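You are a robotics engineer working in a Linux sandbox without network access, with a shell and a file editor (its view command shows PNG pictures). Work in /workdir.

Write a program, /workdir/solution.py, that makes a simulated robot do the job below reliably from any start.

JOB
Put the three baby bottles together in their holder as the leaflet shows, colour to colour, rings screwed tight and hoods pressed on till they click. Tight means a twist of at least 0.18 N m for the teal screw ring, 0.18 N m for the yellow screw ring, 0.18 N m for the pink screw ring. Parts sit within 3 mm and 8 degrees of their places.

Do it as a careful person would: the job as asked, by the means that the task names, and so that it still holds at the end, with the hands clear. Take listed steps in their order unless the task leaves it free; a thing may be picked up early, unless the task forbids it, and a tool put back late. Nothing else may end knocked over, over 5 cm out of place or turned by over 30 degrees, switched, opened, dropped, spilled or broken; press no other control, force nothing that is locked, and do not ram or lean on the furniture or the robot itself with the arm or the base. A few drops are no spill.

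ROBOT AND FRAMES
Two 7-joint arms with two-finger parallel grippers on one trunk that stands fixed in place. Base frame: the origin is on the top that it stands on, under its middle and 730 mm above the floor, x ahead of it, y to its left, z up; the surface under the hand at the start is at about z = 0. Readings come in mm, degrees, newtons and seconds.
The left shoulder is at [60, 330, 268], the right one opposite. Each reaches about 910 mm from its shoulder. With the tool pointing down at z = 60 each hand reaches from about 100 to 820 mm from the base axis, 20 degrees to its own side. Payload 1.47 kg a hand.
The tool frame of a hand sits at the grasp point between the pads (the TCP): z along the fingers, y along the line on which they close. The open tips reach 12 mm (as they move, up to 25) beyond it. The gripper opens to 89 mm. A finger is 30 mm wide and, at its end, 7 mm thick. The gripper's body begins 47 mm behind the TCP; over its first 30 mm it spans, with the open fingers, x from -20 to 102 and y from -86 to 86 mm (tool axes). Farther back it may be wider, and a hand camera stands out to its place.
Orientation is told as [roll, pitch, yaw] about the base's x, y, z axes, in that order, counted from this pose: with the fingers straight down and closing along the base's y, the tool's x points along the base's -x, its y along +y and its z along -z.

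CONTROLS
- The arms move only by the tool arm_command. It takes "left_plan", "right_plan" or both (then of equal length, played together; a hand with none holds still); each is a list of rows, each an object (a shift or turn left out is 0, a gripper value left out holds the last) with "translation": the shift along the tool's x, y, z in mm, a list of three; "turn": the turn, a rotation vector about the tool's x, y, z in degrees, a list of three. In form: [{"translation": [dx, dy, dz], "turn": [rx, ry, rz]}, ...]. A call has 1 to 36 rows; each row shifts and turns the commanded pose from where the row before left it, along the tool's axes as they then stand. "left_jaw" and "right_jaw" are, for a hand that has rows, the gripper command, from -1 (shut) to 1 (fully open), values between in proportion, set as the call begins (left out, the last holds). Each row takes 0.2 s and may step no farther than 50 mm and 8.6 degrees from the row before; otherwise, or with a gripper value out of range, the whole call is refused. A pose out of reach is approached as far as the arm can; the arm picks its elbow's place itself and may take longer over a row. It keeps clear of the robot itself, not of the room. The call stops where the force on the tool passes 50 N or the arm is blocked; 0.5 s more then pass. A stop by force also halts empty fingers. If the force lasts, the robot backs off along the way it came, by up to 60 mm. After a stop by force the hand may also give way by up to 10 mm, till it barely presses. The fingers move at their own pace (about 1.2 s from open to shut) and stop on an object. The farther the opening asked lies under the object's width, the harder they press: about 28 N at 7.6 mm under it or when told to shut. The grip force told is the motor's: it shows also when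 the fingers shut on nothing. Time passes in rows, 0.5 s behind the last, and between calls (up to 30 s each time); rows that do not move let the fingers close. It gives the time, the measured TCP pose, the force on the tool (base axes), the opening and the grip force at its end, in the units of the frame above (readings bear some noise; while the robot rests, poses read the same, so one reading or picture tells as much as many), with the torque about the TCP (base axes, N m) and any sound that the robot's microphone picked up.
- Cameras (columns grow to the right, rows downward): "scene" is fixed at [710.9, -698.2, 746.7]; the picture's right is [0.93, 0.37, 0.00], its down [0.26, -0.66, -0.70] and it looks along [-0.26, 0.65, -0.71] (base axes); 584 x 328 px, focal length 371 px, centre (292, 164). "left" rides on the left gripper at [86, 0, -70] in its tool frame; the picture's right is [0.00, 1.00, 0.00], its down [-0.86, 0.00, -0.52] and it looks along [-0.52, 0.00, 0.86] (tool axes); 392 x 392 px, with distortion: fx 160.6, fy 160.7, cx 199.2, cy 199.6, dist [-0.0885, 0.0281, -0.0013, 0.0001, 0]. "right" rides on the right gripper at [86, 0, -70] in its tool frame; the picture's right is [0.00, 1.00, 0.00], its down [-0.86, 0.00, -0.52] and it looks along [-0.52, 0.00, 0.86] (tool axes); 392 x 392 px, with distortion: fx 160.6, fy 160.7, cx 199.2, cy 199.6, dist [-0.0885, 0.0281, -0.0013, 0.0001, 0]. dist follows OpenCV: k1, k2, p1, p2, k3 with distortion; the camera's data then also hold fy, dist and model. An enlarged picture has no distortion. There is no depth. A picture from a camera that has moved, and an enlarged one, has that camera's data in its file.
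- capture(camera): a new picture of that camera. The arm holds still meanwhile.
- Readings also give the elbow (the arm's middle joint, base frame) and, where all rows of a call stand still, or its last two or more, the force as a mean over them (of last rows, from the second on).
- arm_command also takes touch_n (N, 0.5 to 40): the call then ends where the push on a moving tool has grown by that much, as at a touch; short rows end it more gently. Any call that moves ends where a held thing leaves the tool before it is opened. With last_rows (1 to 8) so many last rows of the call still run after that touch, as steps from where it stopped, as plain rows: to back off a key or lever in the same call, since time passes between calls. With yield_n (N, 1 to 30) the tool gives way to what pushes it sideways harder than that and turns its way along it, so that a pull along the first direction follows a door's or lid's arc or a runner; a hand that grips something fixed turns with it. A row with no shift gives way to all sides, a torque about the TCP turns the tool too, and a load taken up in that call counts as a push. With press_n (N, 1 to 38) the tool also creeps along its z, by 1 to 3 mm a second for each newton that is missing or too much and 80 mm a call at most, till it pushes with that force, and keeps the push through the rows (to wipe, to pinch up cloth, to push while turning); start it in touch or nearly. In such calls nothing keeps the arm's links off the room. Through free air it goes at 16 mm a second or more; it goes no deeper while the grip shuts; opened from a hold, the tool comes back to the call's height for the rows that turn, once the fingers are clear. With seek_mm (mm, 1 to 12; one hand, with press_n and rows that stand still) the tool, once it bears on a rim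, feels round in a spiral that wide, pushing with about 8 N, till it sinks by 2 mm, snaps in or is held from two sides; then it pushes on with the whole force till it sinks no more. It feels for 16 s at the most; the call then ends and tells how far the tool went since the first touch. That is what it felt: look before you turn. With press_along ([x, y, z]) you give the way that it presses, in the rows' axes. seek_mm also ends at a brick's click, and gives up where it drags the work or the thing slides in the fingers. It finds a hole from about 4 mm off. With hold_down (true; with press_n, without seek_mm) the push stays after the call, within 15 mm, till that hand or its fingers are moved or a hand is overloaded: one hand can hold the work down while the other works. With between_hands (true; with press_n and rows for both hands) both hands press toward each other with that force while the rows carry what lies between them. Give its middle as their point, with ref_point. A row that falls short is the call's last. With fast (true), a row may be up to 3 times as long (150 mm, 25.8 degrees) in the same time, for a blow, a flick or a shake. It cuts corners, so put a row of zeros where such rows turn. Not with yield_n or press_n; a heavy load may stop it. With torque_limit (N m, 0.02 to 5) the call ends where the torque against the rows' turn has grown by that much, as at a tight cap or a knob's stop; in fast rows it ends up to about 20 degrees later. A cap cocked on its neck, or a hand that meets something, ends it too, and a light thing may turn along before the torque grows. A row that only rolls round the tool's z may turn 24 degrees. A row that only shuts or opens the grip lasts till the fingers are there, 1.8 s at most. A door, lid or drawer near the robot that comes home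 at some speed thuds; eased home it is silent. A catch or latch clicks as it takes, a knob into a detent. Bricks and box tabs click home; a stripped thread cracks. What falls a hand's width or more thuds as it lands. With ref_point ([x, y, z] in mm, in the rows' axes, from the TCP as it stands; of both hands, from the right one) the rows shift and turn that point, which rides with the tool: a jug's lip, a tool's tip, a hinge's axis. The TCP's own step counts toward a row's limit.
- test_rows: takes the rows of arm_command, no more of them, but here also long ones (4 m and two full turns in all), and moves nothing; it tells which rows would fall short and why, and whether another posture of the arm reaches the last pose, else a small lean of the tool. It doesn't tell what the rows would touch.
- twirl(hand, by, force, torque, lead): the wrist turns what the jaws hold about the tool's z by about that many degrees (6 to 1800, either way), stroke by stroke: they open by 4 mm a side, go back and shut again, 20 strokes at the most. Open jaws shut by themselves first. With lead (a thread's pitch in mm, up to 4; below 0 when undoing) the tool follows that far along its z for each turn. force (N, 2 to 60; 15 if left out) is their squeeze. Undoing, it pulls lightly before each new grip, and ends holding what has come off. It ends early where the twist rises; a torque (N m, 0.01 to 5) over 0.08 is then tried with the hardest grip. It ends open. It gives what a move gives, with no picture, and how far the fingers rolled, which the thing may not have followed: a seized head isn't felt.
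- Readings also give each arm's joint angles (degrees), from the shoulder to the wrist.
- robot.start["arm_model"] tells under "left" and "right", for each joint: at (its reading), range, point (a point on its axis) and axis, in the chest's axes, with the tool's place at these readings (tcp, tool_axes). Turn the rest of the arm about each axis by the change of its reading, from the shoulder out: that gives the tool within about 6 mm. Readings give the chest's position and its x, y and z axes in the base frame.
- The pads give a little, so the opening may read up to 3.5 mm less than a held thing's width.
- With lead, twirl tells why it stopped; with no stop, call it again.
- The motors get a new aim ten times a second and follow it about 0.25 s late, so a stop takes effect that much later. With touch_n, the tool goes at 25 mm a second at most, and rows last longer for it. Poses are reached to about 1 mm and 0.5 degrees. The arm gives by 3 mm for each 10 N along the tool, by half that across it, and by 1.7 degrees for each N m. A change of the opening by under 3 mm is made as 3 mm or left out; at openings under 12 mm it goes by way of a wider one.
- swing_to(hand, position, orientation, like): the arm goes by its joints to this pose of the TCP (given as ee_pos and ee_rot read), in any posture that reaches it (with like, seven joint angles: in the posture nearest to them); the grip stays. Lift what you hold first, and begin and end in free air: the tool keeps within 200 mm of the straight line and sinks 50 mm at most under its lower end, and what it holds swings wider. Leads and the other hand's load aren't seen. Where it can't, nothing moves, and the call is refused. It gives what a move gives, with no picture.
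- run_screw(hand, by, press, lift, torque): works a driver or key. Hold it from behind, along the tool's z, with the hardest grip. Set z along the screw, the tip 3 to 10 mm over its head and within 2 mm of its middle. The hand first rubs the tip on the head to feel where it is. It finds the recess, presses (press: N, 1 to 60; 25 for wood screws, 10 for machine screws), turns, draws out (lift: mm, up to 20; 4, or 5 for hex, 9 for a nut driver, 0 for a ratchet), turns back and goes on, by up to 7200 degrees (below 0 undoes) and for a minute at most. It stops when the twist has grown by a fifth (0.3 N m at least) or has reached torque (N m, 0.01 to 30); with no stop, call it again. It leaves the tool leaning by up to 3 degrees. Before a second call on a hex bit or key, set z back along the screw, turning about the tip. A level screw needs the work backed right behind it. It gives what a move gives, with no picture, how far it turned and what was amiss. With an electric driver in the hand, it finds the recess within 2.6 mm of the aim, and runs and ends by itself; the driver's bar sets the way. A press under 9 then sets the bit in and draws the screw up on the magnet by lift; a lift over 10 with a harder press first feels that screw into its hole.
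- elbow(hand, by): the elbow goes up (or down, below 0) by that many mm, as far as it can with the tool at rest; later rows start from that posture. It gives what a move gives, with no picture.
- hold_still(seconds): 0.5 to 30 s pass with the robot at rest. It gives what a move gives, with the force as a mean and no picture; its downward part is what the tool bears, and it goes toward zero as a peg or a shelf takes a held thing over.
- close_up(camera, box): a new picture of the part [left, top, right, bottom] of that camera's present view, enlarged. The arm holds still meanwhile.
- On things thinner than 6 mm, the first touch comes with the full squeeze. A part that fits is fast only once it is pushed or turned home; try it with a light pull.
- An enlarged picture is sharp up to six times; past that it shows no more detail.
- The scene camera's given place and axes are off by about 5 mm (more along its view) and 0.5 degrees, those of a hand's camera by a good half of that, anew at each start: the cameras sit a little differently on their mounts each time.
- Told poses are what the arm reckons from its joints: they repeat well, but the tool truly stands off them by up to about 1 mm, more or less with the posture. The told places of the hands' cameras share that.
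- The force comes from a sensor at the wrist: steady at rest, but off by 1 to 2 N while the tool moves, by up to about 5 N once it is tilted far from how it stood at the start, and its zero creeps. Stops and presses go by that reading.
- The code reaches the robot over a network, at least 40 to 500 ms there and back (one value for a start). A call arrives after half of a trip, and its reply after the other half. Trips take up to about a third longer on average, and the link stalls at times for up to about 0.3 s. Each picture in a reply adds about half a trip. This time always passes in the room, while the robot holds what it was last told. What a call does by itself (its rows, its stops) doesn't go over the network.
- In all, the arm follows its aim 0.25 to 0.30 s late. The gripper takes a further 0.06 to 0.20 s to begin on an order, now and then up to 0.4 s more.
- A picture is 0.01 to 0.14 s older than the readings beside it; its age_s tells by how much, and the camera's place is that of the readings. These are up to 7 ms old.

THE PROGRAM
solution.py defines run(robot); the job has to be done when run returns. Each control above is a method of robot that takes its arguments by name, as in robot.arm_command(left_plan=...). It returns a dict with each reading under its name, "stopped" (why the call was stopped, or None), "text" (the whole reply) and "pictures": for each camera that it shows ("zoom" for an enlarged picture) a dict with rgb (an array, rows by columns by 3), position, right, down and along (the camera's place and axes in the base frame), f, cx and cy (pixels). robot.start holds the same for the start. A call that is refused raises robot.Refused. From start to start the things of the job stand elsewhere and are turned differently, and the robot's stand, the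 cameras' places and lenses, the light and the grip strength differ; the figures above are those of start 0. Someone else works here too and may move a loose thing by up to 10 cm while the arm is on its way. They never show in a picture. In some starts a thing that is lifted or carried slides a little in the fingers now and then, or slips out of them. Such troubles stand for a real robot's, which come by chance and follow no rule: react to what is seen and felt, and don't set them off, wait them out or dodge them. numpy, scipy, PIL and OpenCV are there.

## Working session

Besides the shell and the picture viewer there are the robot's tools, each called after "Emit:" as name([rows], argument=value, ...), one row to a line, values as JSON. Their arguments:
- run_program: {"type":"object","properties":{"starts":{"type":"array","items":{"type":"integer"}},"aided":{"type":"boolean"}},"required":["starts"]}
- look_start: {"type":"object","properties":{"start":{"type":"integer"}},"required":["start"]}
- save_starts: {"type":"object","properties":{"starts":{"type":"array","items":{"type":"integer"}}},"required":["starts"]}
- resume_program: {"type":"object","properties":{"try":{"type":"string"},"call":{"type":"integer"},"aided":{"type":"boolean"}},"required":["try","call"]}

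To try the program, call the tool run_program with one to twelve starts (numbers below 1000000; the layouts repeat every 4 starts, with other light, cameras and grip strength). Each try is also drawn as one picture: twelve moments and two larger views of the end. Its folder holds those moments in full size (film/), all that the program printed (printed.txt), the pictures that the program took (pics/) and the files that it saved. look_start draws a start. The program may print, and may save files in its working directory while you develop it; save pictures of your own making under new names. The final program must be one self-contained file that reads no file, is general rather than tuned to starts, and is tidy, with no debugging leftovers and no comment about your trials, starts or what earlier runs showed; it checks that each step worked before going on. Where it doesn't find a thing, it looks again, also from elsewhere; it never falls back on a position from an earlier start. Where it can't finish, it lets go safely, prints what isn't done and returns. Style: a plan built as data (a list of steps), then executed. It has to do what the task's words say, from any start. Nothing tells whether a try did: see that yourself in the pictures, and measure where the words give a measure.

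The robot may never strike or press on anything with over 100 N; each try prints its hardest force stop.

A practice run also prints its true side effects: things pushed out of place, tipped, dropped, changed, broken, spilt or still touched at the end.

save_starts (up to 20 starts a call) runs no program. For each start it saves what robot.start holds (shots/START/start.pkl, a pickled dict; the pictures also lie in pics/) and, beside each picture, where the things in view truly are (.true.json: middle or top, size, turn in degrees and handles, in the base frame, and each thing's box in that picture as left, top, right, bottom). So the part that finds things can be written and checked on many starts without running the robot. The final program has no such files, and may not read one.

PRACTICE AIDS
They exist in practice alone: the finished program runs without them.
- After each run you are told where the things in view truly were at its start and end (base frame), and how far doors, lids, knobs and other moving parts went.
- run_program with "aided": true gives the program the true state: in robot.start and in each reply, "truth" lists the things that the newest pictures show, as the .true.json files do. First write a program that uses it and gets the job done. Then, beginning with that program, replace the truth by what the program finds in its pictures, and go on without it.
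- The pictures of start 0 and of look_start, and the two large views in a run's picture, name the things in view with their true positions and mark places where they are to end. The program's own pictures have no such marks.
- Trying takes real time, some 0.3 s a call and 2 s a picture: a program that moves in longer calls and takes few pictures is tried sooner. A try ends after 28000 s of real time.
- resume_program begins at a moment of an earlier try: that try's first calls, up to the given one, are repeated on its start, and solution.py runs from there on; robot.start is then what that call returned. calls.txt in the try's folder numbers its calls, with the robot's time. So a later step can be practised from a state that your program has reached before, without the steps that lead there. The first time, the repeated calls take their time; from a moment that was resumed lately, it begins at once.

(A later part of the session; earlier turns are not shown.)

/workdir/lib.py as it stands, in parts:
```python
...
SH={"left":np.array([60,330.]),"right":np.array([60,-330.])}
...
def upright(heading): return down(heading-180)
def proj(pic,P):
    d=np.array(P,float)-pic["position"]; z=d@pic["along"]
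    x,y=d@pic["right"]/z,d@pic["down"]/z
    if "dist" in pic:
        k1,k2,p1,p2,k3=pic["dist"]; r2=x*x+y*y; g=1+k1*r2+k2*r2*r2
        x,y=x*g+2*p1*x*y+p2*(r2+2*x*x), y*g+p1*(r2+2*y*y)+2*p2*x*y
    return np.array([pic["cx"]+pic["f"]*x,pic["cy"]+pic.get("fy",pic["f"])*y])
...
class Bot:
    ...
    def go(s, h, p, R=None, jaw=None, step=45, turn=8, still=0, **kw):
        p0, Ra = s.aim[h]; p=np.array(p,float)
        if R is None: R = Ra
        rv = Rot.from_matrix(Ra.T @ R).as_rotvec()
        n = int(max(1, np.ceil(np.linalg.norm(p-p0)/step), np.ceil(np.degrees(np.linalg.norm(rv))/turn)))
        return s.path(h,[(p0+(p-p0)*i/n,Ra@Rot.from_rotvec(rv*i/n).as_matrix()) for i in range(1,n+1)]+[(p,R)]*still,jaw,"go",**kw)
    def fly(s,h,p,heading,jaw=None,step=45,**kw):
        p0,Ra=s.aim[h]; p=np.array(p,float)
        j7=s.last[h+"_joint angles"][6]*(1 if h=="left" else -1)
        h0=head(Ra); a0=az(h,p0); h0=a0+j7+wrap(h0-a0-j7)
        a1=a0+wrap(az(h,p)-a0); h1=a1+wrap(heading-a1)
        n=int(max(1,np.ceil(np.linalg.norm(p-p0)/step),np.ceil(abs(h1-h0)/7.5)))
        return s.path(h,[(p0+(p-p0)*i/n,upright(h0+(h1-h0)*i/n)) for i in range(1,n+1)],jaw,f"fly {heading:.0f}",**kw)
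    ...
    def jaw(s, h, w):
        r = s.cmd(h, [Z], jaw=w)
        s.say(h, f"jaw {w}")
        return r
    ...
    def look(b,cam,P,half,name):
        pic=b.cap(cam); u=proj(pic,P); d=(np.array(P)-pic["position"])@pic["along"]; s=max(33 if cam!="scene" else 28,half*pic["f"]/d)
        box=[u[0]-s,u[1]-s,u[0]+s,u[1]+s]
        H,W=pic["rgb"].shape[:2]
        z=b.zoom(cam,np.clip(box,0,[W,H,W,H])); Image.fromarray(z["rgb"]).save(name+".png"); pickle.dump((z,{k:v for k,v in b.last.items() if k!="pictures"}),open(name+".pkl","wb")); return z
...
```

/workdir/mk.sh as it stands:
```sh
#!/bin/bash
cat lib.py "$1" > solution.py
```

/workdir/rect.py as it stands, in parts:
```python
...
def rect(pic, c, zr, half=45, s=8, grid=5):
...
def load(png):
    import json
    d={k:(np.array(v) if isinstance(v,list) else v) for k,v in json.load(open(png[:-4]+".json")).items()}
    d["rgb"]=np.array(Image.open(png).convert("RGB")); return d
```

```bash
cd /workdir; cat > show.py <<'EOF'
import sys,re
out=""
for l in open(sys.argv[1]):
    l=l.rstrip()
    m=re.match(r"\s+truth \{'name': '(.*?)', 'centre': (\[.*?\]), 'yaw': (.*?), 'tilt': (.*?), 'foot_top_z': (\[.*?\])",l)
    if m: out+=f" | {m[1].split()[-1]} {m[2].replace('.0','')} y{m[3][:-2]} t{m[4]}"
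    else: out+="\n"+l.replace("; the commanded pose is now the measured one","").replace("; the commanded pose now lies on the row's line, as far along as the tool got","")[:260]
print(out)
EOF
python3 show.py runs/012_start1/printed.txt
```

```text
[192.7] l go [430.7  18.3 129.1]: p [430.4, 18.0, 129.1] r [0.1, -0.3, 179.9] F [-0.2, 0.1, -0.1] M [-0.03, -0.03, 0.01] w 62.3 g 0.1
[193.9] l go [431.5  17.  127. ]: p [431.8, 17.0, 127.1] r [-0.2, 0.0, 180.0] F [0.1, 0.0, 0.1] M [-0.01, 0.0, 0.01] w 62.3 g 0.1
[196.0] l jaw 44: p [431.7, 16.8, 127.3] r [-0.3, 0.1, 179.9] F [0.3, 0.0, 0.4] M [-0.01, 0.03, 0.01] w 52.8 g 27.6
[198.6] l press: p [432.1, 16.2, 127.1] r [-0.4, 0.2, 179.9] F [-2.1, 1.5, 8.9] M [0.16, 0.1, 0.02] w 52.8 g 27.1
[200.9] l turn 8: p [432.4, 16.4, 127.2] r [-0.3, 0.0, 170.4] F [-1.7, 1.2, 6.8] M [0.14, 0.02, 0.02] w 52.8 g 27.7 | bottle [433, 16, 63] y61 t1 | ring [433, 16, 111] y51 t1
[203.7] l turn 8: p [432.5, 16.3, 127.1] r [-0.4, 0.2, 160.1] F [-1.5, 0.8, 6.6] M [0.06, 0.09, 0.03] w 52.8 g 27.3 | bottle [433, 16, 63] y61 t1 | ring [433, 16, 111] y41 t1
[206.6] l turn 8: p [432.9, 16.6, 127.0] r [-0.1, 0.2, 150.3] F [-1.3, 1.1, 7.2] M [0.07, 0.03, 0.01] w 52.8 g 28.0 | bottle [433, 16, 63] y60 t1 | ring [434, 16, 111] y31 t1
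[209.5] l turn 8: p [432.9, 16.3, 126.9] r [-0.4, 0.3, 140.0] F [-1.7, 0.9, 6.8] M [0.03, 0.05, 0.02] w 52.8 g 27.4 | bottle [433, 16, 63] y59 t1 | ring [434, 16, 111] y21 t1
[212.3] l turn 8: p [433.1, 16.1, 126.9] r [-0.4, 0.2, 130.0] F [-1.8, 1.3, 8.4] M [-0.04, 0.04, 0.03] w 52.8 g 27.7 | bottle [433, 16, 63] y58 t1 | ring [434, 15, 111] y11 t1
[215.3] l turn 8: p [432.9, 16.3, 126.6] r [-0.5, 0.3, 120.0] F [-1.5, 0.9, 8.2] M [-0.09, 0.06, 0.02] w 52.8 g 26.9 | bottle [433, 16, 63] y57 t1 | ring [434, 15, 111] y1 t1
[218.1] l turn 8: p [433.0, 16.2, 126.6] r [-0.5, 0.1, 110.2] F [-2.2, 2.0, 8.8] M [0.0, 0.1, 0.04] w 52.8 g 27.4 | bottle [433, 16, 63] y56 t1 | ring [434, 15, 111] y-9 t1
[221.0] l turn 8: p [433.0, 16.8, 126.5] r [-0.6, 0.1, 100.5] F [-0.5, 2.1, 6.8] M [-0.08, 0.07, 0.03] w 52.8 g 27.0 | bottle [433, 16, 63] y53 t1 | ring [433, 16, 111] y-19 t1
[224.0] l turn 8: p [433.2, 16.9, 126.5] r [-0.4, -0.3, 90.3] F [-0.4, 2.2, 7.0] M [0.0, 0.1, 0.07] w 52.8 g 27.1 | bottle [433, 17, 63] y48 t1 | ring [433, 16, 111] y-29 t1
[226.9] l turn 8: p [433.1, 17.0, 126.5] r [-0.4, -0.2, 80.3] F [-0.8, 2.0, 6.9] M [-0.02, 0.05, 0.05] w 52.8 g 27.1 | bottle [433, 17, 63] y41 t1 | ring [433, 16, 111] y-39 t1
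[229.8] l turn 8: p [433.3, 17.0, 126.5] r [-0.2, -0.4, 70.5] F [-1.0, 2.7, 9.0] M [-0.06, 0.13, 0.06] w 52.8 g 27.4 | bottle [433, 17, 63] y33 t1 | ring [433, 16, 111] y-49 t1
[232.7] l turn 8: p [433.0, 16.9, 126.5] r [-0.5, -0.3, 60.4] F [-0.1, 1.7, 6.8] M [0.01, 0.11, 0.04] w 52.8 g 27.0 | bottle [433, 17, 63] y23 t1 | ring [433, 16, 111] y-59 t1
[235.5] l turn 8: p [433.5, 16.6, 126.5] r [-0.2, -0.3, 50.2] F [-1.3, 2.3, 9.3] M [0.03, 0.15, 0.07] w 52.8 g 27.4 | bottle [433, 16, 63] y13 t1 | ring [433, 16, 111] y-69 t1
[238.7] l turn 8: p [433.4, 16.8, 126.4] r [-0.3, -0.3, 40.3] F [-1.2, 2.4, 9.4] M [0.09, 0.07, 0.09] w 52.8 g 27.7 | bottle [433, 17, 63] y3 t1 | ring [433, 16, 111] y-79 t0
[241.6] l turn 15: p [433.5, 16.3, 126.2] r [0.0, -0.5, 30.4] F [-2.7, 4.1, 14.8] M [0.16, 0.22, 0.1] w 52.8 g 27.8 | bottle [433, 17, 63] y-2 t1 | ring [433, 16, 111] y-88 t1
[244.5] l turn 15: p [433.9, 16.4, 125.5] r [-0.3, -0.6, 20.4] F [-2.2, 2.5, 14.2] M [0.08, 0.08, 0.1] w 52.8 g 27.0 | bottle [433, 17, 63] y-7 t1 | ring [433, 16, 111] y-97 t1
[247.4] l turn 15: p [434.4, 16.4, 123.7] r [0.2, -0.5, 10.3] F [-2.8, 2.8, 14.8] M [0.1, 0.1, 0.08] w 52.4 g 25.3 | bottle [434, 16, 63] y-11 t1 | ring [434, 16, 111] y-102 t1
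[250.3] l turn 15: p [434.2, 16.1, 121.6] r [0.2, -0.5, 0.3] F [-1.7, 3.0, 14.6] M [0.02, 0.02, 0.08] w 51.3 g 23.8 | bottle [434, 16, 63] y-14 t0 | ring [434, 16, 111] y-105 t0
[253.1] l turn 15: p [434.3, 16.0, 121.6] r [0.2, -0.5, -9.7] F [-1.8, 3.3, 14.4] M [0.03, 0.01, 0.09] w 51.3 g 23.8 | bottle [434, 17, 63] y-24 t1 | ring [434, 16, 111] y-115 t1
[256.0] l turn 25: p [436.0, 15.7, 113.2] r [0.4, -0.7, -19.4] F [-1.9, 4.1, 19.0] M [0.06, 0.05, 0.16] w 51.7 g 24.1 | bottle [434, 17, 63] y-31 t1 | ring [434, 16, 111] y-122 t1
[258.9] l turn 25: p [436.3, 14.7, 111.8] r [0.3, -0.9, -29.5] F [-3.1, 4.5, 25.7] M [0.07, 0.19, 0.13] w 51.3 g 22.6 | bottle [434, 16, 63] y-41 t1 | ring [434, 16, 111] y-132 t0
[261.8] l turn 25: p [436.1, 13.8, 111.7] r [0.3, -0.6, -39.5] F [-2.9, 4.5, 25.7] M [0.03, 0.03, 0.08] w 51.3 g 23.2 | bottle [434, 16, 63] y-51 t1 | ring [434, 15, 111] y-142 t1
[264.7] l turn 25: p [435.6, 14.2, 111.6] r [0.3, -0.6, -49.7] F [-3.5, 4.1, 24.9] M [-0.04, 0.3, 0.13] w 51.3 g 23.1 | bottle [434, 17, 63] y-61 t1 | ring [434, 16, 111] y-152 t1
[267.5] l turn 25: p [435.3, 13.6, 111.5] r [0.3, -0.7, -59.9] F [-1.6, 1.6, 22.7] M [-0.03, 0.24, 0.13] w 51.3 g 23.2 | bottle [434, 16, 63] y-71 t0 | ring [434, 16, 111] y-162 t0
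```

```bash
cd /workdir; cat > e6.py <<'EOF'
def run(robot):
    b = Bot(robot)
    b.fly("right",[520,-200,300],0,jaw=52)
    b.fly("left",[520,400,380],90)
    b.go("left",[520,330,400],upright(90)@Rot.from_euler("y",-60,degrees=True).as_matrix())
    b.look("left",[520,-200,390],170,"side")
    b.fly("right",[520,-200,300],-90)
    b.look("left",[520,-200,390],170,"back")
    b.fly("right",[520,-200,300],90)
    b.look("left",[520,-200,390],170,"front")
    b.jaw("right",89)
    b.look("left",[520,-200,390],170,"front_open")
    b.fly("right",[520,-200,300],0)
    b.look("left",[560,-200,390],80,"side2")
EOF
./mk.sh e6.py
```

```text
(no output)
```

Emit:
run_program(starts=[1], aided=true)

```text
start 1: the program ran to its end; ended at 34 s after 17 calls; force stops 0; side effects: none; picture: runs/013_start1/film.png
truly, at the start (base frame, mm): bottle holder middle [431.0, 17.0, 26.0], turned 91.0 degrees; teal vented bottle middle [379.0, -283.0, 57.0], turned 91.0 degrees; vent tube middle [489.0, -197.0, 43.0], turned 91.0 degrees; bottle nipple middle [354.0, 232.0, 29.0], turned 91.0 degrees; yellow vented bottle middle [380.0, -368.0, 57.0], turned 91.0 degrees; vent tube middle [489.0, -282.0, 43.0], turned 91.0 degrees; bottle nipple middle [353.0, 317.0, 29.0], turned 91.0 degrees; pink vented bottle middle [379.0, -198.0, 57.0], turned 91.0 degrees; vent tube middle [490.0, -367.0, 43.0], turned 91.0 degrees; bottle nipple middle [352.0, 402.0, 29.0], turned 91.0 degrees; teal screw ring middle [437.0, 402.0, 20.0], turned 1.0 degrees; teal bottle hood middle [529.0, 233.0, 33.0], turned 1.0 degrees; yellow screw ring middle [439.0, 232.0, 20.0], turned 1.0 degrees; yellow bottle hood middle [528.0, 318.0, 33.0], turned 1.0 degrees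; pink screw ring middle [438.0, 317.0, 20.0], turned 1.0 degrees; pink bottle hood middle [527.0, 403.0, 33.0], turned 1.0 degrees
truly, at the end (base frame, mm): bottle holder middle [431.0, 17.0, 26.0], turned 91.0 degrees; teal vented bottle middle [379.0, -283.0, 57.0], turned 91.0 degrees; vent tube middle [489.0, -197.0, 43.0], turned 91.0 degrees; bottle nipple middle [354.0, 232.0, 29.0], turned 91.0 degrees; yellow vented bottle middle [380.0, -368.0, 57.0], turned 91.0 degrees; vent tube middle [489.0, -282.0, 43.0], turned 91.0 degrees; bottle nipple middle [353.0, 317.0, 29.0], turned 91.0 degrees; pink vented bottle middle [379.0, -198.0, 57.0], turned 91.0 degrees; vent tube middle [490.0, -367.0, 43.0], turned 91.0 degrees; bottle nipple middle [352.0, 402.0, 29.0], turned 91.0 degrees; teal screw ring middle [437.0, 402.0, 20.0], turned 1.0 degrees; teal bottle hood middle [529.0, 233.0, 33.0], turned 1.0 degrees; yellow screw ring middle [439.0, 232.0, 20.0], turned 1.0 degrees; yellow bottle hood middle [528.0, 318.0, 33.0], turned 1.0 degrees; pink screw ring middle [438.0, 317.0, 20.0], turned 1.0 degrees; pink bottle hood middle [527.0, 403.0, 33.0], turned 1.0 degrees
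[5.6] r fly 0 [ 520. -200.  300.]: p [520.0, -200.0, 299.1] r [-0.2, -0.1, 180.0] F [0.2, 0.2, 0.2] M [-0.01, 0.02, 0.0] w 52.1 g 0.0  
[9.0] l fly 90 [520. 400. 380.]: p [520.4, 399.7, 380.0] r [-0.1, 0.2, -90.0] F [-0.1, -0.4, -0.1] M [0.03, -0.02, 0.0] w 88.9 g 0.0  
[11.6] l go [520. 330. 400.]: p [520.5, 330.0, 400.9] r [0.0, -59.7, -90.2] F [0.1, -0.4, -0.1] M [-0.05, 0.0, 0.0] w 88.9 g 0.0  
[16.7] r fly -90 [ 520. -200.  300.]: p [520.1, -200.2, 299.5] r [-0.2, -0.1, 90.1] F [0.1, 0.1, -0.3] M [-0.02, 0.01, 0.0] w 52.1 g 0.0  
[23.9] r fly 90 [ 520. -200.  300.]: p [520.3, -199.9, 299.3] r [-0.1, 0.0, -89.9] F [-0.1, -0.1, -0.2] M [0.01, -0.02, 0.01] w 52.1 g 0.0  
[27.2] r jaw 89: p [520.3, -199.9, 299.3] r [-0.1, 0.0, -90.1] F [0.2, -0.1, -0.1] M [0.02, 0.02, 0.01] w 88.9 g 0.0  
[32.3] r fly 0 [ 520. -200.  300.]: p [520.3, -199.9, 299.3] r [-0.1, -0.1, -179.9] F [0.0, -0.2, 0.0] M [0.05, -0.01, -0.02] w 88.9 g 0.1
```

```bash
cd /workdir; python3 - <<'EOF'
from rect import *
ims=[]
for n in ["side","back","front_open"]:
    pic,st=pickle.load(open(f"runs/013_start1/{n}.pkl","rb"))
    ims.append(rect(pic,st["right_ee_pos"],(-40,260),130,2.5,10))
Image.fromarray(np.hstack(ims)).save("pics/m.png")
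pic,st=pickle.load(open(f"runs/013_start1/side2.pkl","rb"))
Image.fromarray(rect(pic,st["right_ee_pos"],(0,180),130,5,10)).save("pics/m2.png")
EOF
```

```text
(no output)
```

View /workdir/pics/m.png

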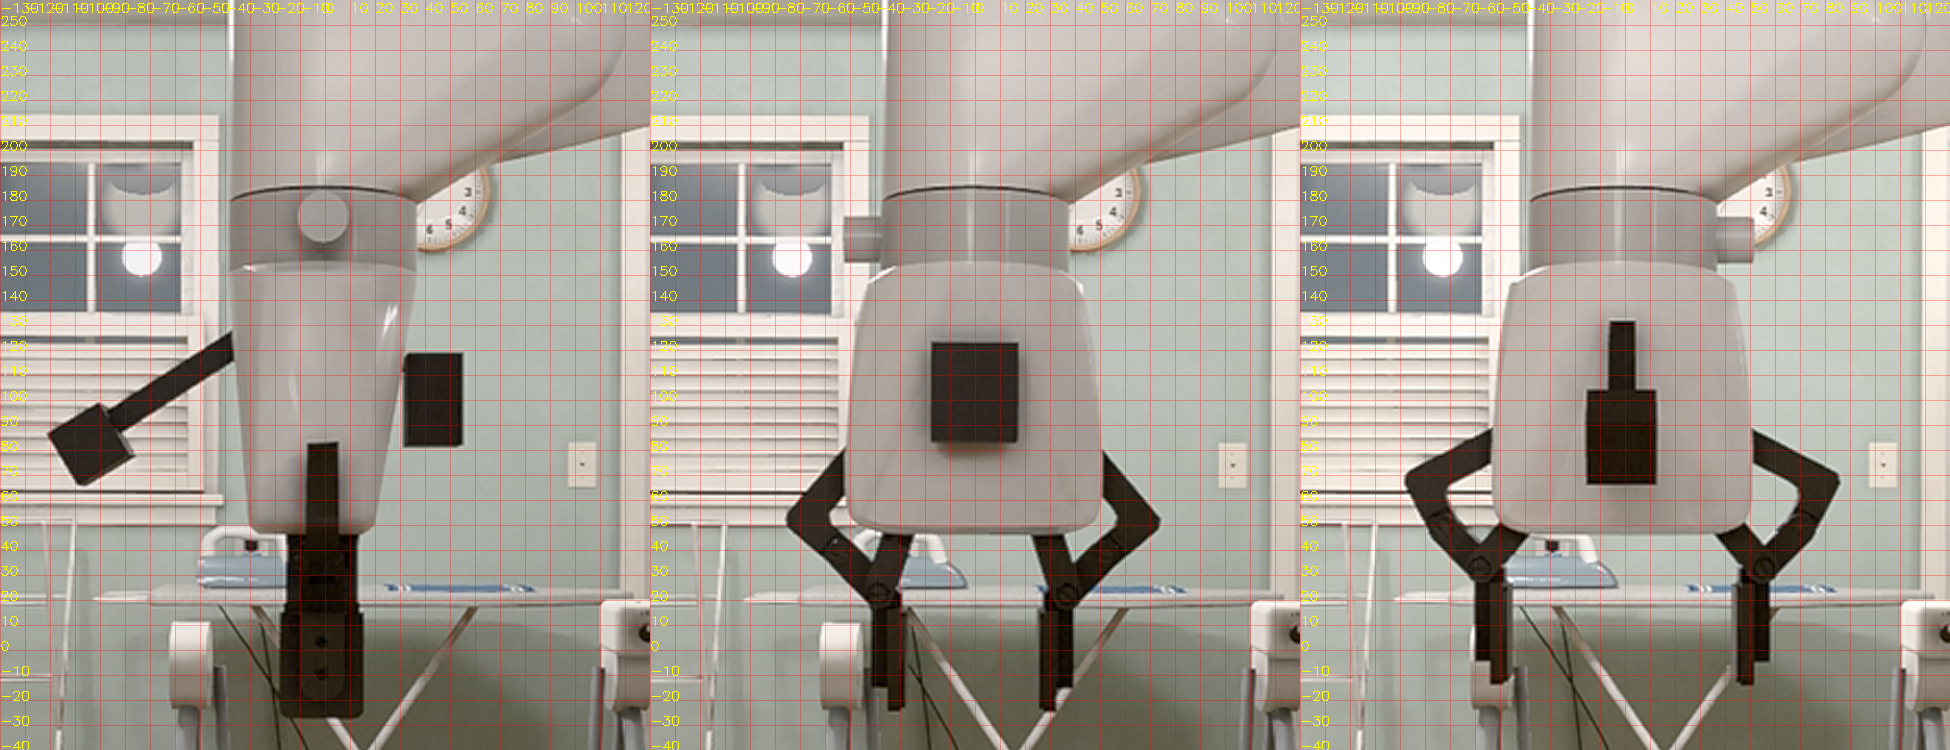

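```bash
cd /workdir; cat > kin.py <<'EOF'
import numpy as np
def unit(v): v=np.asarray(v,float); return v/np.linalg.norm(v,axis=-1,keepdims=True)
def skew(a): return np.array([[0,-a[2],a[1]],[a[2],0,-a[0]],[-a[1],a[0],0.]])
def hand_balls(w):
    B=[]
    f=w/2
    for s in (1,-1):
        for x in (-8,8):
            for z in (15,3,-9): B.append((x,s*(f+6),z,8))
        B+= [(0,s*(f+9),-24,13),(0,s*(f+24),-38,13),(0,s*(f+39),-53-(w-52)*.4,11),(0,s*54,-72,12)]
    for z,r in ((-70,26),(-100,30),(-130,35)):
        for y in (-26,0,26): B.append((0,y*(1 if z>-120 else .5),z,r))
    B+=[(0,0,-165,42),(-44,0,-92,21),(-44,0,-109,21),(92,0,-82,21),(70,0,-100,10),(50,0,-113,10)]
    return np.array(B,float)
class Arm:
    def __init__(s,start,h):
        m=start["arm_model"][h]; c=np.array(start["chest position"]); A=np.array(start["chest axes"]).T
        s.at=np.array(m["at"]); s.range=np.array(m["range"]); s.P=np.array(m["point"])@A.T+c; s.A=unit(np.array(m["axis"])@A.T)
        s.tcp=A@m["tcp"]+c; s.R=A@np.array(m["tool_axes"]).T
        s.K=[skew(a) for a in s.A]
        P=s.P; B=[]
        def run(l,a,b,r,n):
            for t in np.linspace(0,1,n): B.append((l,a+(b-a)*t,r))
        run(0,P[0]-[0,0,230],P[0],62,5)
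        run(2,P[1],P[2],62,6); run(3,P[3],P[3],70,1)
        k=P[4]+s.A[4]*((P[3]-P[4])@s.A[4])
        run(4,P[3],k,62,2); run(4,k,P[4],52,8)
        j=P[6]+s.A[6]*((P[5]-P[6])@s.A[6])
        run(6,P[5],j,48,3); run(6,j,P[6]+(j-P[6])*.4,42,2)
        s.link=np.array([b[0] for b in B]); s.C=np.array([b[1] for b in B]); s.rad=np.array([b[2] for b in B],float)
    def frames(s,q):
        q=np.atleast_2d(q); n=len(q); R=np.tile(np.eye(3),(n,1,1)); t=np.zeros((n,3)); Rs=[R]; ts=[t]
        for i in range(7):
            a=np.radians(q[:,i]-s.at[i])[:,None,None]; K=s.K[i]
            Q=np.eye(3)+np.sin(a)*K+(1-np.cos(a))*(K@K)
            t=t+(R@(s.P[i]-Q@s.P[i])[...,None])[...,0]; R=R@Q; Rs.append(R); ts.append(t)
        return np.stack(Rs,1),np.stack(ts,1)
    def fk(s,q):
        R,t=s.frames(q); return R[:,7]@s.tcp+t[:,7], R[:,7]@s.R
    def ik(s,p,Rt,q,it=40):
        q=np.array(np.atleast_2d(q),float)
        for _ in range(it):
            R,t=s.frames(q); x=R[:,7]@s.tcp+t[:,7]; X=R[:,7]@s.R
            ax=np.einsum("nkij,kj->nki",R[:,:7],s.A); pt=np.einsum("nkij,kj->nki",R[:,:7],s.P)+t[:,:7]
            J=np.concatenate([np.cross(ax,x[:,None]-pt)/300,ax],2)
            from scipy.spatial.transform import Rotation as Rot
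            e=np.concatenate([(p-x)/300,Rot.from_matrix(Rt@X.transpose(0,2,1)).as_rotvec()],1)
            d=(J@np.linalg.solve(J.transpose(0,2,1)@J+1e-3*np.eye(6),e[...,None]))[...,0]
            d/=np.maximum(1,np.abs(d).max(1,keepdims=True)/.4)
            q=np.clip(q+np.degrees(d),s.range[:,0]+2,s.range[:,1]-2)
        return q,np.linalg.norm(e,axis=1)*300
    def balls(s,q,w=52):
        R,t=s.frames(q)
        C=np.einsum("nkij,kj->nki",R[:,s.link],s.C)+t[:,s.link]
        H=hand_balls(w); x=R[:,7]@s.tcp+t[:,7]; X=R[:,7]@s.R
        return np.concatenate([C,np.einsum("nij,kj->nki",X,H[:,:3])+x[:,None]],1),np.r_[s.rad,H[:,3]]
def gap(C1,r1,C2,r2):
    return (np.linalg.norm(C1[...,:,None,:]-C2[...,None,:,:],axis=-1)-r1[:,None]-r2).min((-1,-2))
EOF
cat > t1.py <<'EOF'
import pickle,cv2
from kin import *
from lib import *
ims=[]
for s in (0,1,2,3,4,6):
    d=pickle.load(open(f"shots/{s}/start.pkl","rb")); pic=d["pictures"]["scene"]
    im=cv2.resize(pic["rgb"],None,fx=1.6,fy=1.6,interpolation=cv2.INTER_CUBIC)
    for h in SH:
        a=Arm(d,h); C,r=a.balls(d[h+"_joint angles"],89)
        for c,rr in zip(C[0],r):
            z=(c-pic["position"])@pic["along"]
            cv2.circle(im,tuple((proj(pic,c)*1.6).astype(int)),int(rr*pic["f"]/z*1.6),(255,0,0),1)
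    for z in range(0,600,50): cv2.circle(im,tuple((proj(pic,[0,0,z])*1.6).astype(int)),2,(0,255,0),-1)
    ims.append(im)
Image.fromarray(np.vstack([np.hstack(ims[i:i+2]) for i in (0,2,4)])).save("pics/m.png")
EOF
python3 t1.py
```

```text
(no output)
```

View /workdir/pics/m.png

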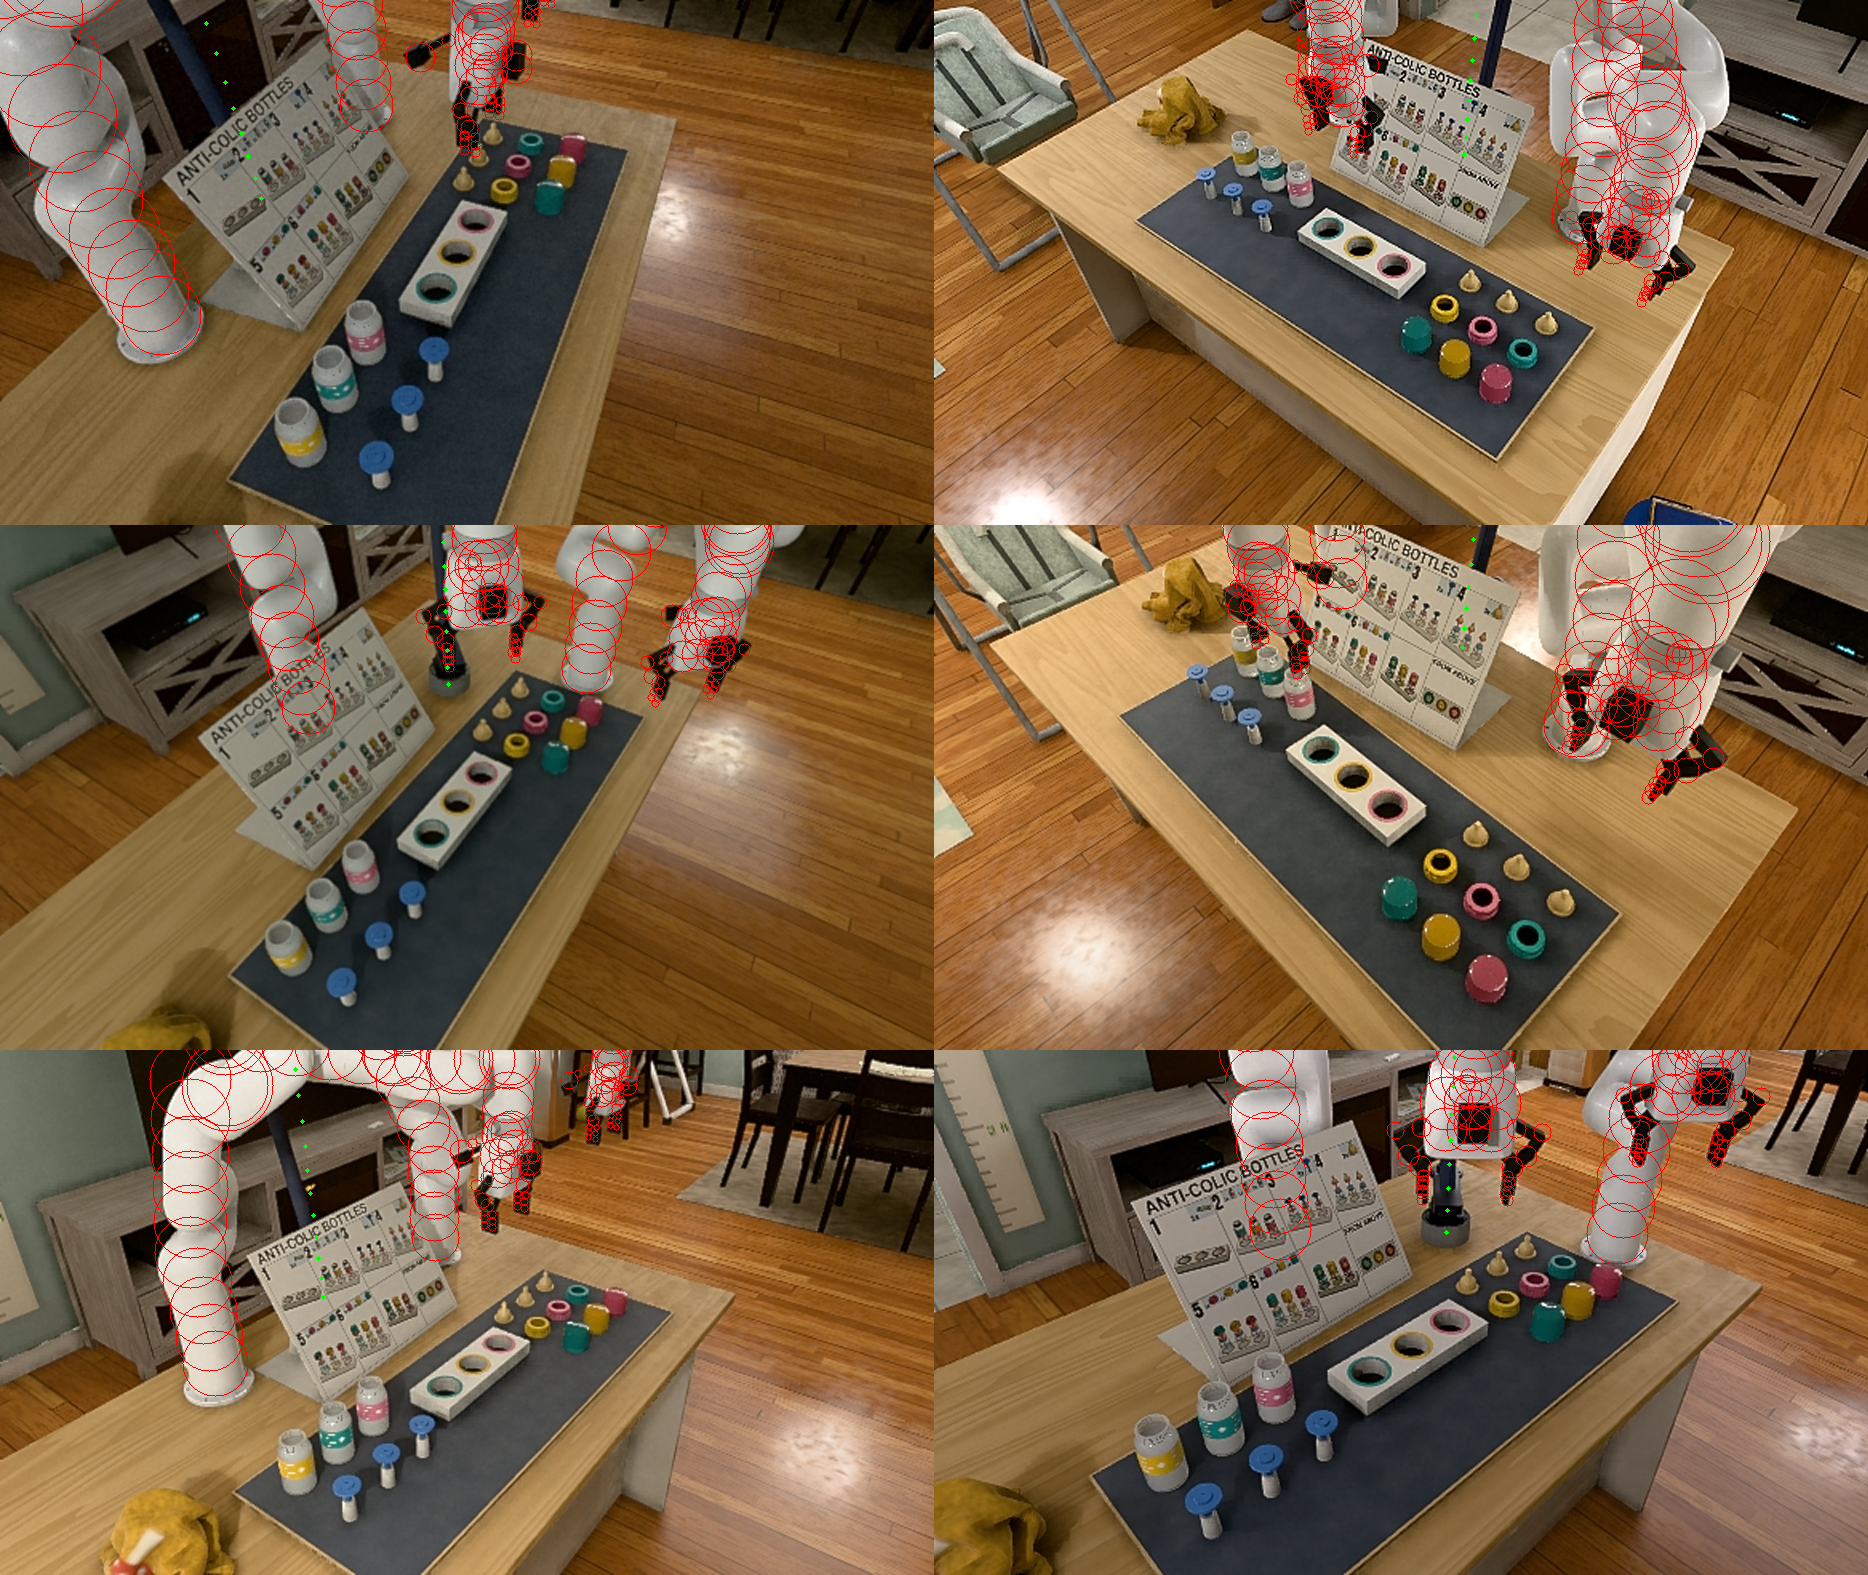

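```bash
cd /workdir; cat > t2.py <<'EOF'
import pickle,cv2,json
from lib import *
def ray(s,uv):
    pic=pickle.load(open(f"shots/{s}/start.pkl","rb"))["pictures"]["scene"]; u,v=np.array(uv)/1.6
    d=pic["along"]+pic["right"]*(u-pic["cx"])/pic["f"]+pic["down"]*(v-pic["cy"])/pic["f"]; return pic["position"],d/np.linalg.norm(d)
def tri(rs):
    A=sum(np.eye(3)-np.outer(d,d) for o,d in rs); return np.linalg.solve(A,sum((np.eye(3)-np.outer(d,d))@o for o,d in rs))
def rel(s,P):
    t=[t for t in json.load(open(f"shots/{s}/pics/000_scene.true.json"))["things"] if "holder" in t["name"]][0]
    a=np.radians(t["yaw"]-90); d=P[:2]-t["centre"][:2]; return np.round([d@[np.cos(a),np.sin(a)],d@[-np.sin(a),np.cos(a)],P[2]])
for (s1,s2),pts in {(0,4):[((303,328),(331,350)),((163,178),(247,204)),((330,50),(406,132)),((408,182),(457,256))],(2,6):[((313,345),(292,335)),((198,212),(197,155)),((367,84),(419,71)),((435,202),(474,218))]}.items():
    for a,b in pts:
        o,d=ray(s1,a); print(s1,rel(s1,tri([ray(s1,a),ray(s2,b)])), rel(s1,o-d*o[2]/d[2]))
for s,pts in {1:[(1327-934,161),(1483-934,246)],3:[(1306-934,650-525),(1456-934,748-525)]}.items():
    for a in pts: o,d=ray(s,a); print(s,rel(s,o-d*o[2]/d[2]))
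print("board")
for s,pts in {1:[(1138-934,219),(1498-934,459),(1593-934,327)],3:[(1120-934,715-525),(1620-934,913-525)],2:[(230,973-525),(643,717-525),(520,673-525)],0:[(229,482),(627,151)]}.items():
    for a in pts: o,d=ray(s,a); print(s,rel(s,o-d*(o[2]-9)/d[2]))
EOF
python3 t2.py
cat > t3.py <<'EOF'
import pickle,json,time
from kin import *
from lib import *
def tilted(heading,lean): return upright(heading)@Rot.from_euler("y",lean,degrees=True).as_matrix()
rng=np.random.default_rng(0)
def sols(a,p,R,n=150):
    q0=rng.uniform(a.range[:,0]*.8,a.range[:,1]*.8,(n,7)); q,e=a.ik(p,R,q0,50)
    return q[e<1]
np.set_printoptions(suppress=True,precision=0,linewidth=200)
for s in range(4):
    d=pickle.load(open(f"shots/{s}/start.pkl","rb")); A={h:Arm(d,h) for h in SH}
    t=[t for t in json.load(open(f"shots/{s}/pics/000_scene.true.json"))["things"] if "holder" in t["name"]][0]
    f=t["yaw"]-90; v=np.array([-np.sin(np.radians(f)),np.cos(np.radians(f))])
    for k in (-1,0,1):
        c=np.array(t["centre"][:2])+86*k*v
        for hold,turn in (("left","right"),("right","left")):
            best=None
            qt,e=A[turn].ik(np.r_[c,127],upright(f+180),[0,0,0,100,0,70,140 if turn=="left" else -140])
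            qt=sols(A[turn],np.r_[c,127],upright(f+180),200); qt=qt[(np.abs(qt[:,2])<40)&(np.abs(qt[:,4])<50)&(np.abs(qt[:,0])<100)]
            qt=qt[np.argsort(np.abs(qt[:,2]))[:1]]
            if not len(qt): print(s,k,hold,"no turn"); continue
            Ct,rt=A[turn].balls(qt)
            for tilt in (30,35):
                R=tilted(f,-(90-tilt)); p=np.r_[c,66]-12*R[:,2]
                q=sols(A[hold],p,R)
                if not len(q): print(s,k,hold,tilt,"none"); continue
                C,r=A[hold].balls(q); n=len(A[hold].rad)
                g=gap(C[:,:n],r[:n],Ct,rt); gh=gap(C[:,n:],r[n:],Ct,rt); low=(C[:,11:n,2]-r[11:n]).min(1)
                i=np.argmax(np.minimum(g,low-150+40))
                print(s,k,hold,tilt,"n",len(q),"armgap %.0f handgap %.0f low %.0f"%(g[i],gh[i],low[i]),q[i],"turner",qt[0])
EOF
time python3 t3.py
```

```text
0 [-217. -173.  -52.] [-187. -209.    0.]
0 [-418. -158.  197.] [-667.   19.    0.]
0 [-382.  270.  214.] [-643.  640.    0.]
0 [-225.  250.  -49.] [-194.  192.    0.]
2 [-138. -248.   19.] [-149. -241.    0.]
2 [-319. -247.  246.] [-607. -121.    0.]
2 [-313.  164.  263.] [-628.  494.    0.]
2 [-152.  145.   43.] [-180.  190.    0.]
1 [-217. -253.    0.]
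1 [-201.  188.    0.]
3 [-188. -371.    0.]
3 [-208.   55.    0.]
board
1 [ 181. -438.    9.]
1 [195. 469.   9.]
1 [-139.  468.    9.]
3 [ 205. -458.    9.]
3 [-130.  462.    9.]
2 [-122. -454.    9.]
2 [208. 465.   9.]
2 [-108.  457.    9.]
0 [-133. -464.    9.]
0 [201. 450.   9.]
0 -1 left 30 none
0 -1 left 35 none
0 -1 right 30 n 56 armgap 77 handgap 13 low 124 [ 160.  -85. -104.   68.  -33.  120.   55.] turner [  49.   29.    1.   95.   -1.   56. -129.]
0 -1 right 35 n 53 armgap 46 handgap 12 low 139 [ 173.  -57. -141.   77.   -6.  105.   33.] turner [  49.   29.    1.   95.   -1.   56. -129.]
0 0 left 30 none
0 0 left 35 n 69 armgap 43 handgap 12 low 139 [ 29.  90.  28.   6.   6. 130.  43.] turner [  35.    9.    3.  124.   -1.   47. -142.]
0 0 right 30 n 56 armgap 23 handgap 13 low 124 [-159.  -64. -173.   54.   19.  116.   27.] turner [  59.   18.  -16.  112.    6.   51. -140.]
0 0 right 35 n 65 armgap 61 handgap 12 low 139 [  5.  63.  37.  64.  -2. 107.  39.] turner [  59.   18.  -16.  112.    6.   51. -140.]
0 1 left 30 n 61 armgap 19 handgap 13 low 124 [-160.  -63. -173.   57.   19.  115.   26.] turner [  49.   19.   -4.  110.    2.   51. -136.]
0 1 left 35 n 59 armgap 63 handgap 12 low 139 [ 170. -101.  -78.   61.  -55.  126.   69.] turner [  49.   19.   -4.  110.    2.   51. -136.]
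0 1 right 30 none
0 1 right 35 n 74 armgap 63 handgap 12 low 139 [ 18.  93.  94.  25. -51. 127.  58.] turner [  37.    8.   -0.  125.    0.   47. -143.]
1 -1 left 30 none
1 -1 left 35 n 30 armgap 54 handgap 12 low 139 [ 30.  81.  13.  23.  21. 121.  42.] turner [  35.    5.    0.  129.   -0.   46. -146.]
1 -1 right 30 n 58 armgap 77 handgap 13 low 124 [-12.  91.  85.  61. -39. 122.  61.] turner [  44.   21.    4.  107.   -2.   52. -131.]
1 -1 right 35 n 60 armgap 36 handgap 12 low 139 [  7.  56.  26.  71.   4. 105.  31.] turner [  44.   21.    4.  107.   -2.   52. -131.]
1 0 left 30 n 57 armgap 33 handgap 13 low 124 [-157.  -64. -173.   55.   21.  115.   29.] turner [  39.   14.    4.  117.   -1.   49. -137.]
1 0 left 35 n 52 armgap 63 handgap 12 low 139 [ -0.  70.  52.  64. -12. 106.  48.] turner [  39.   14.    4.  117.   -1.   49. -137.]
1 0 right 30 n 59 armgap 39 handgap 13 low 124 [-153.  -73. -173.   38.   23.  121.   33.] turner [  39.   10.    1.  122.   -0.   48. -139.]
1 0 right 35 n 63 armgap 41 handgap 12 low 139 [ 23.  65.  14.  52.  16. 111.  33.] turner [  39.   10.    1.  122.   -0.   48. -139.]
1 1 left 30 n 64 armgap 72 handgap 13 low 124 [ 173.  -64. -137.   72.   -7.  109.   38.] turner [  48.   25.    1.  101.   -1.   54. -131.]
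1 1 left 35 n 73 armgap 41 handgap 12 low 139 [ -1.  54.  31.  79.   1. 102.  31.] turner [  48.   25.    1.  101.   -1.   54. -131.]
1 1 right 30 none
1 1 right 35 none
2 -1 left 30 n 58 armgap 78 handgap 13 low 124 [ 173.  -70. -124.   81.    7.   64.   72.] turner [ 29.   5.  -3. 129.   0.  46. 161.]
2 -1 left 35 n 48 armgap 64 handgap 12 low 139 [ 173.  -68. -123.   83.    3.   61.   75.] turner [ 29.   5.  -3. 129.   0.  46. 161.]
2 -1 right 30 n 49 armgap 38 handgap 13 low 124 [ 60.  89. -81.  47.  44. 133. -46.] turner [ 46.  33.   4.  89.  -2.  59. -85.]
2 -1 right 35 n 56 armgap 35 handgap 12 low 139 [-114.  -87.   97.   58.   46.  127.  -48.] turner [ 46.  33.   4.  89.  -2.  59. -85.]
2 0 left 30 n 76 armgap 77 handgap 13 low 124 [-159.  -39. -173.  102.   54.   75.   40.] turner [ 32.   1.   6. 133.  -0.  45. 173.]
2 0 left 35 n 70 armgap 63 handgap 12 low 139 [   9.   79.   46.   52. -173.  -75. -109.] turner [ 32.   1.   6. 133.  -0.  45. 173.]
2 0 right 30 n 59 armgap 21 handgap 13 low 124 [-111. -101.   74.   51.   68.  147.  -48.] turner [ 52.  17.  -4. 113.   1.  50. -87.]
2 0 right 35 n 62 armgap 38 handgap 12 low 139 [ 76.  94. -95.  62.  59. 137. -48.] turner [ 52.  17.  -4. 113.   1.  50. -87.]
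2 1 left no turn
2 1 right 30 n 58 armgap 18 handgap 13 low 124 [ 20.  76.  59.  57. -34. 128.  29.] turner [ 44.   2.   5. 132.  -0.  45. -85.]
2 1 right 35 n 40 armgap 33 handgap 12 low 139 [-169.  -90.  -92.   63.  -55.  135.   43.] turner [ 44.   2.   5. 132.  -0.  45. -85.]
3 -1 left 30 n 53 armgap 60 handgap 13 low 124 [  8.  69.  34.  53.  -0. 115.  37.] turner [  45.   18.   -0.  111.    0.   51. -135.]
3 -1 left 35 n 45 armgap 63 handgap 12 low 139 [  2.  66.  42.  63.  -7. 108.  40.] turner [  45.   18.   -0.  111.    0.   51. -135.]
3 -1 right 30 none
3 -1 right 35 n 68 armgap 42 handgap 12 low 139 [-152.  -74. -173.   35.   24.  118.   36.] turner [  31.    9.    6.  124.   -1.   47. -143.]
3 0 left 30 n 68 armgap 57 handgap 13 low 124 [ 173.  -65. -138.   68.   -9.  112.   35.] turner [  53.   30.   -3.   93.    2.   57. -130.]
3 0 left 35 n 61 armgap 58 handgap 12 low 139 [ 168.  -62. -132.   75.  -14.  107.   37.] turner [  53.   30.   -3.   93.    2.   57. -130.]
3 0 right 30 none
3 0 right 35 none
3 1 left 30 n 64 armgap 69 handgap 13 low 124 [-28.  77.  68.  74. -31. 120.  44.] turner [  55.   45.    0.   68.   -0.   67. -124.]
3 1 left 35 n 37 armgap 37 handgap 12 low 139 [-22.  59.  49.  82. -18. 108.  32.] turner [  55.   45.    0.   68.   -0.   67. -124.]
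3 1 right 30 none
3 1 right 35 none
real	0m5.787s
user	0m5.782s
sys	0m0.126s
```

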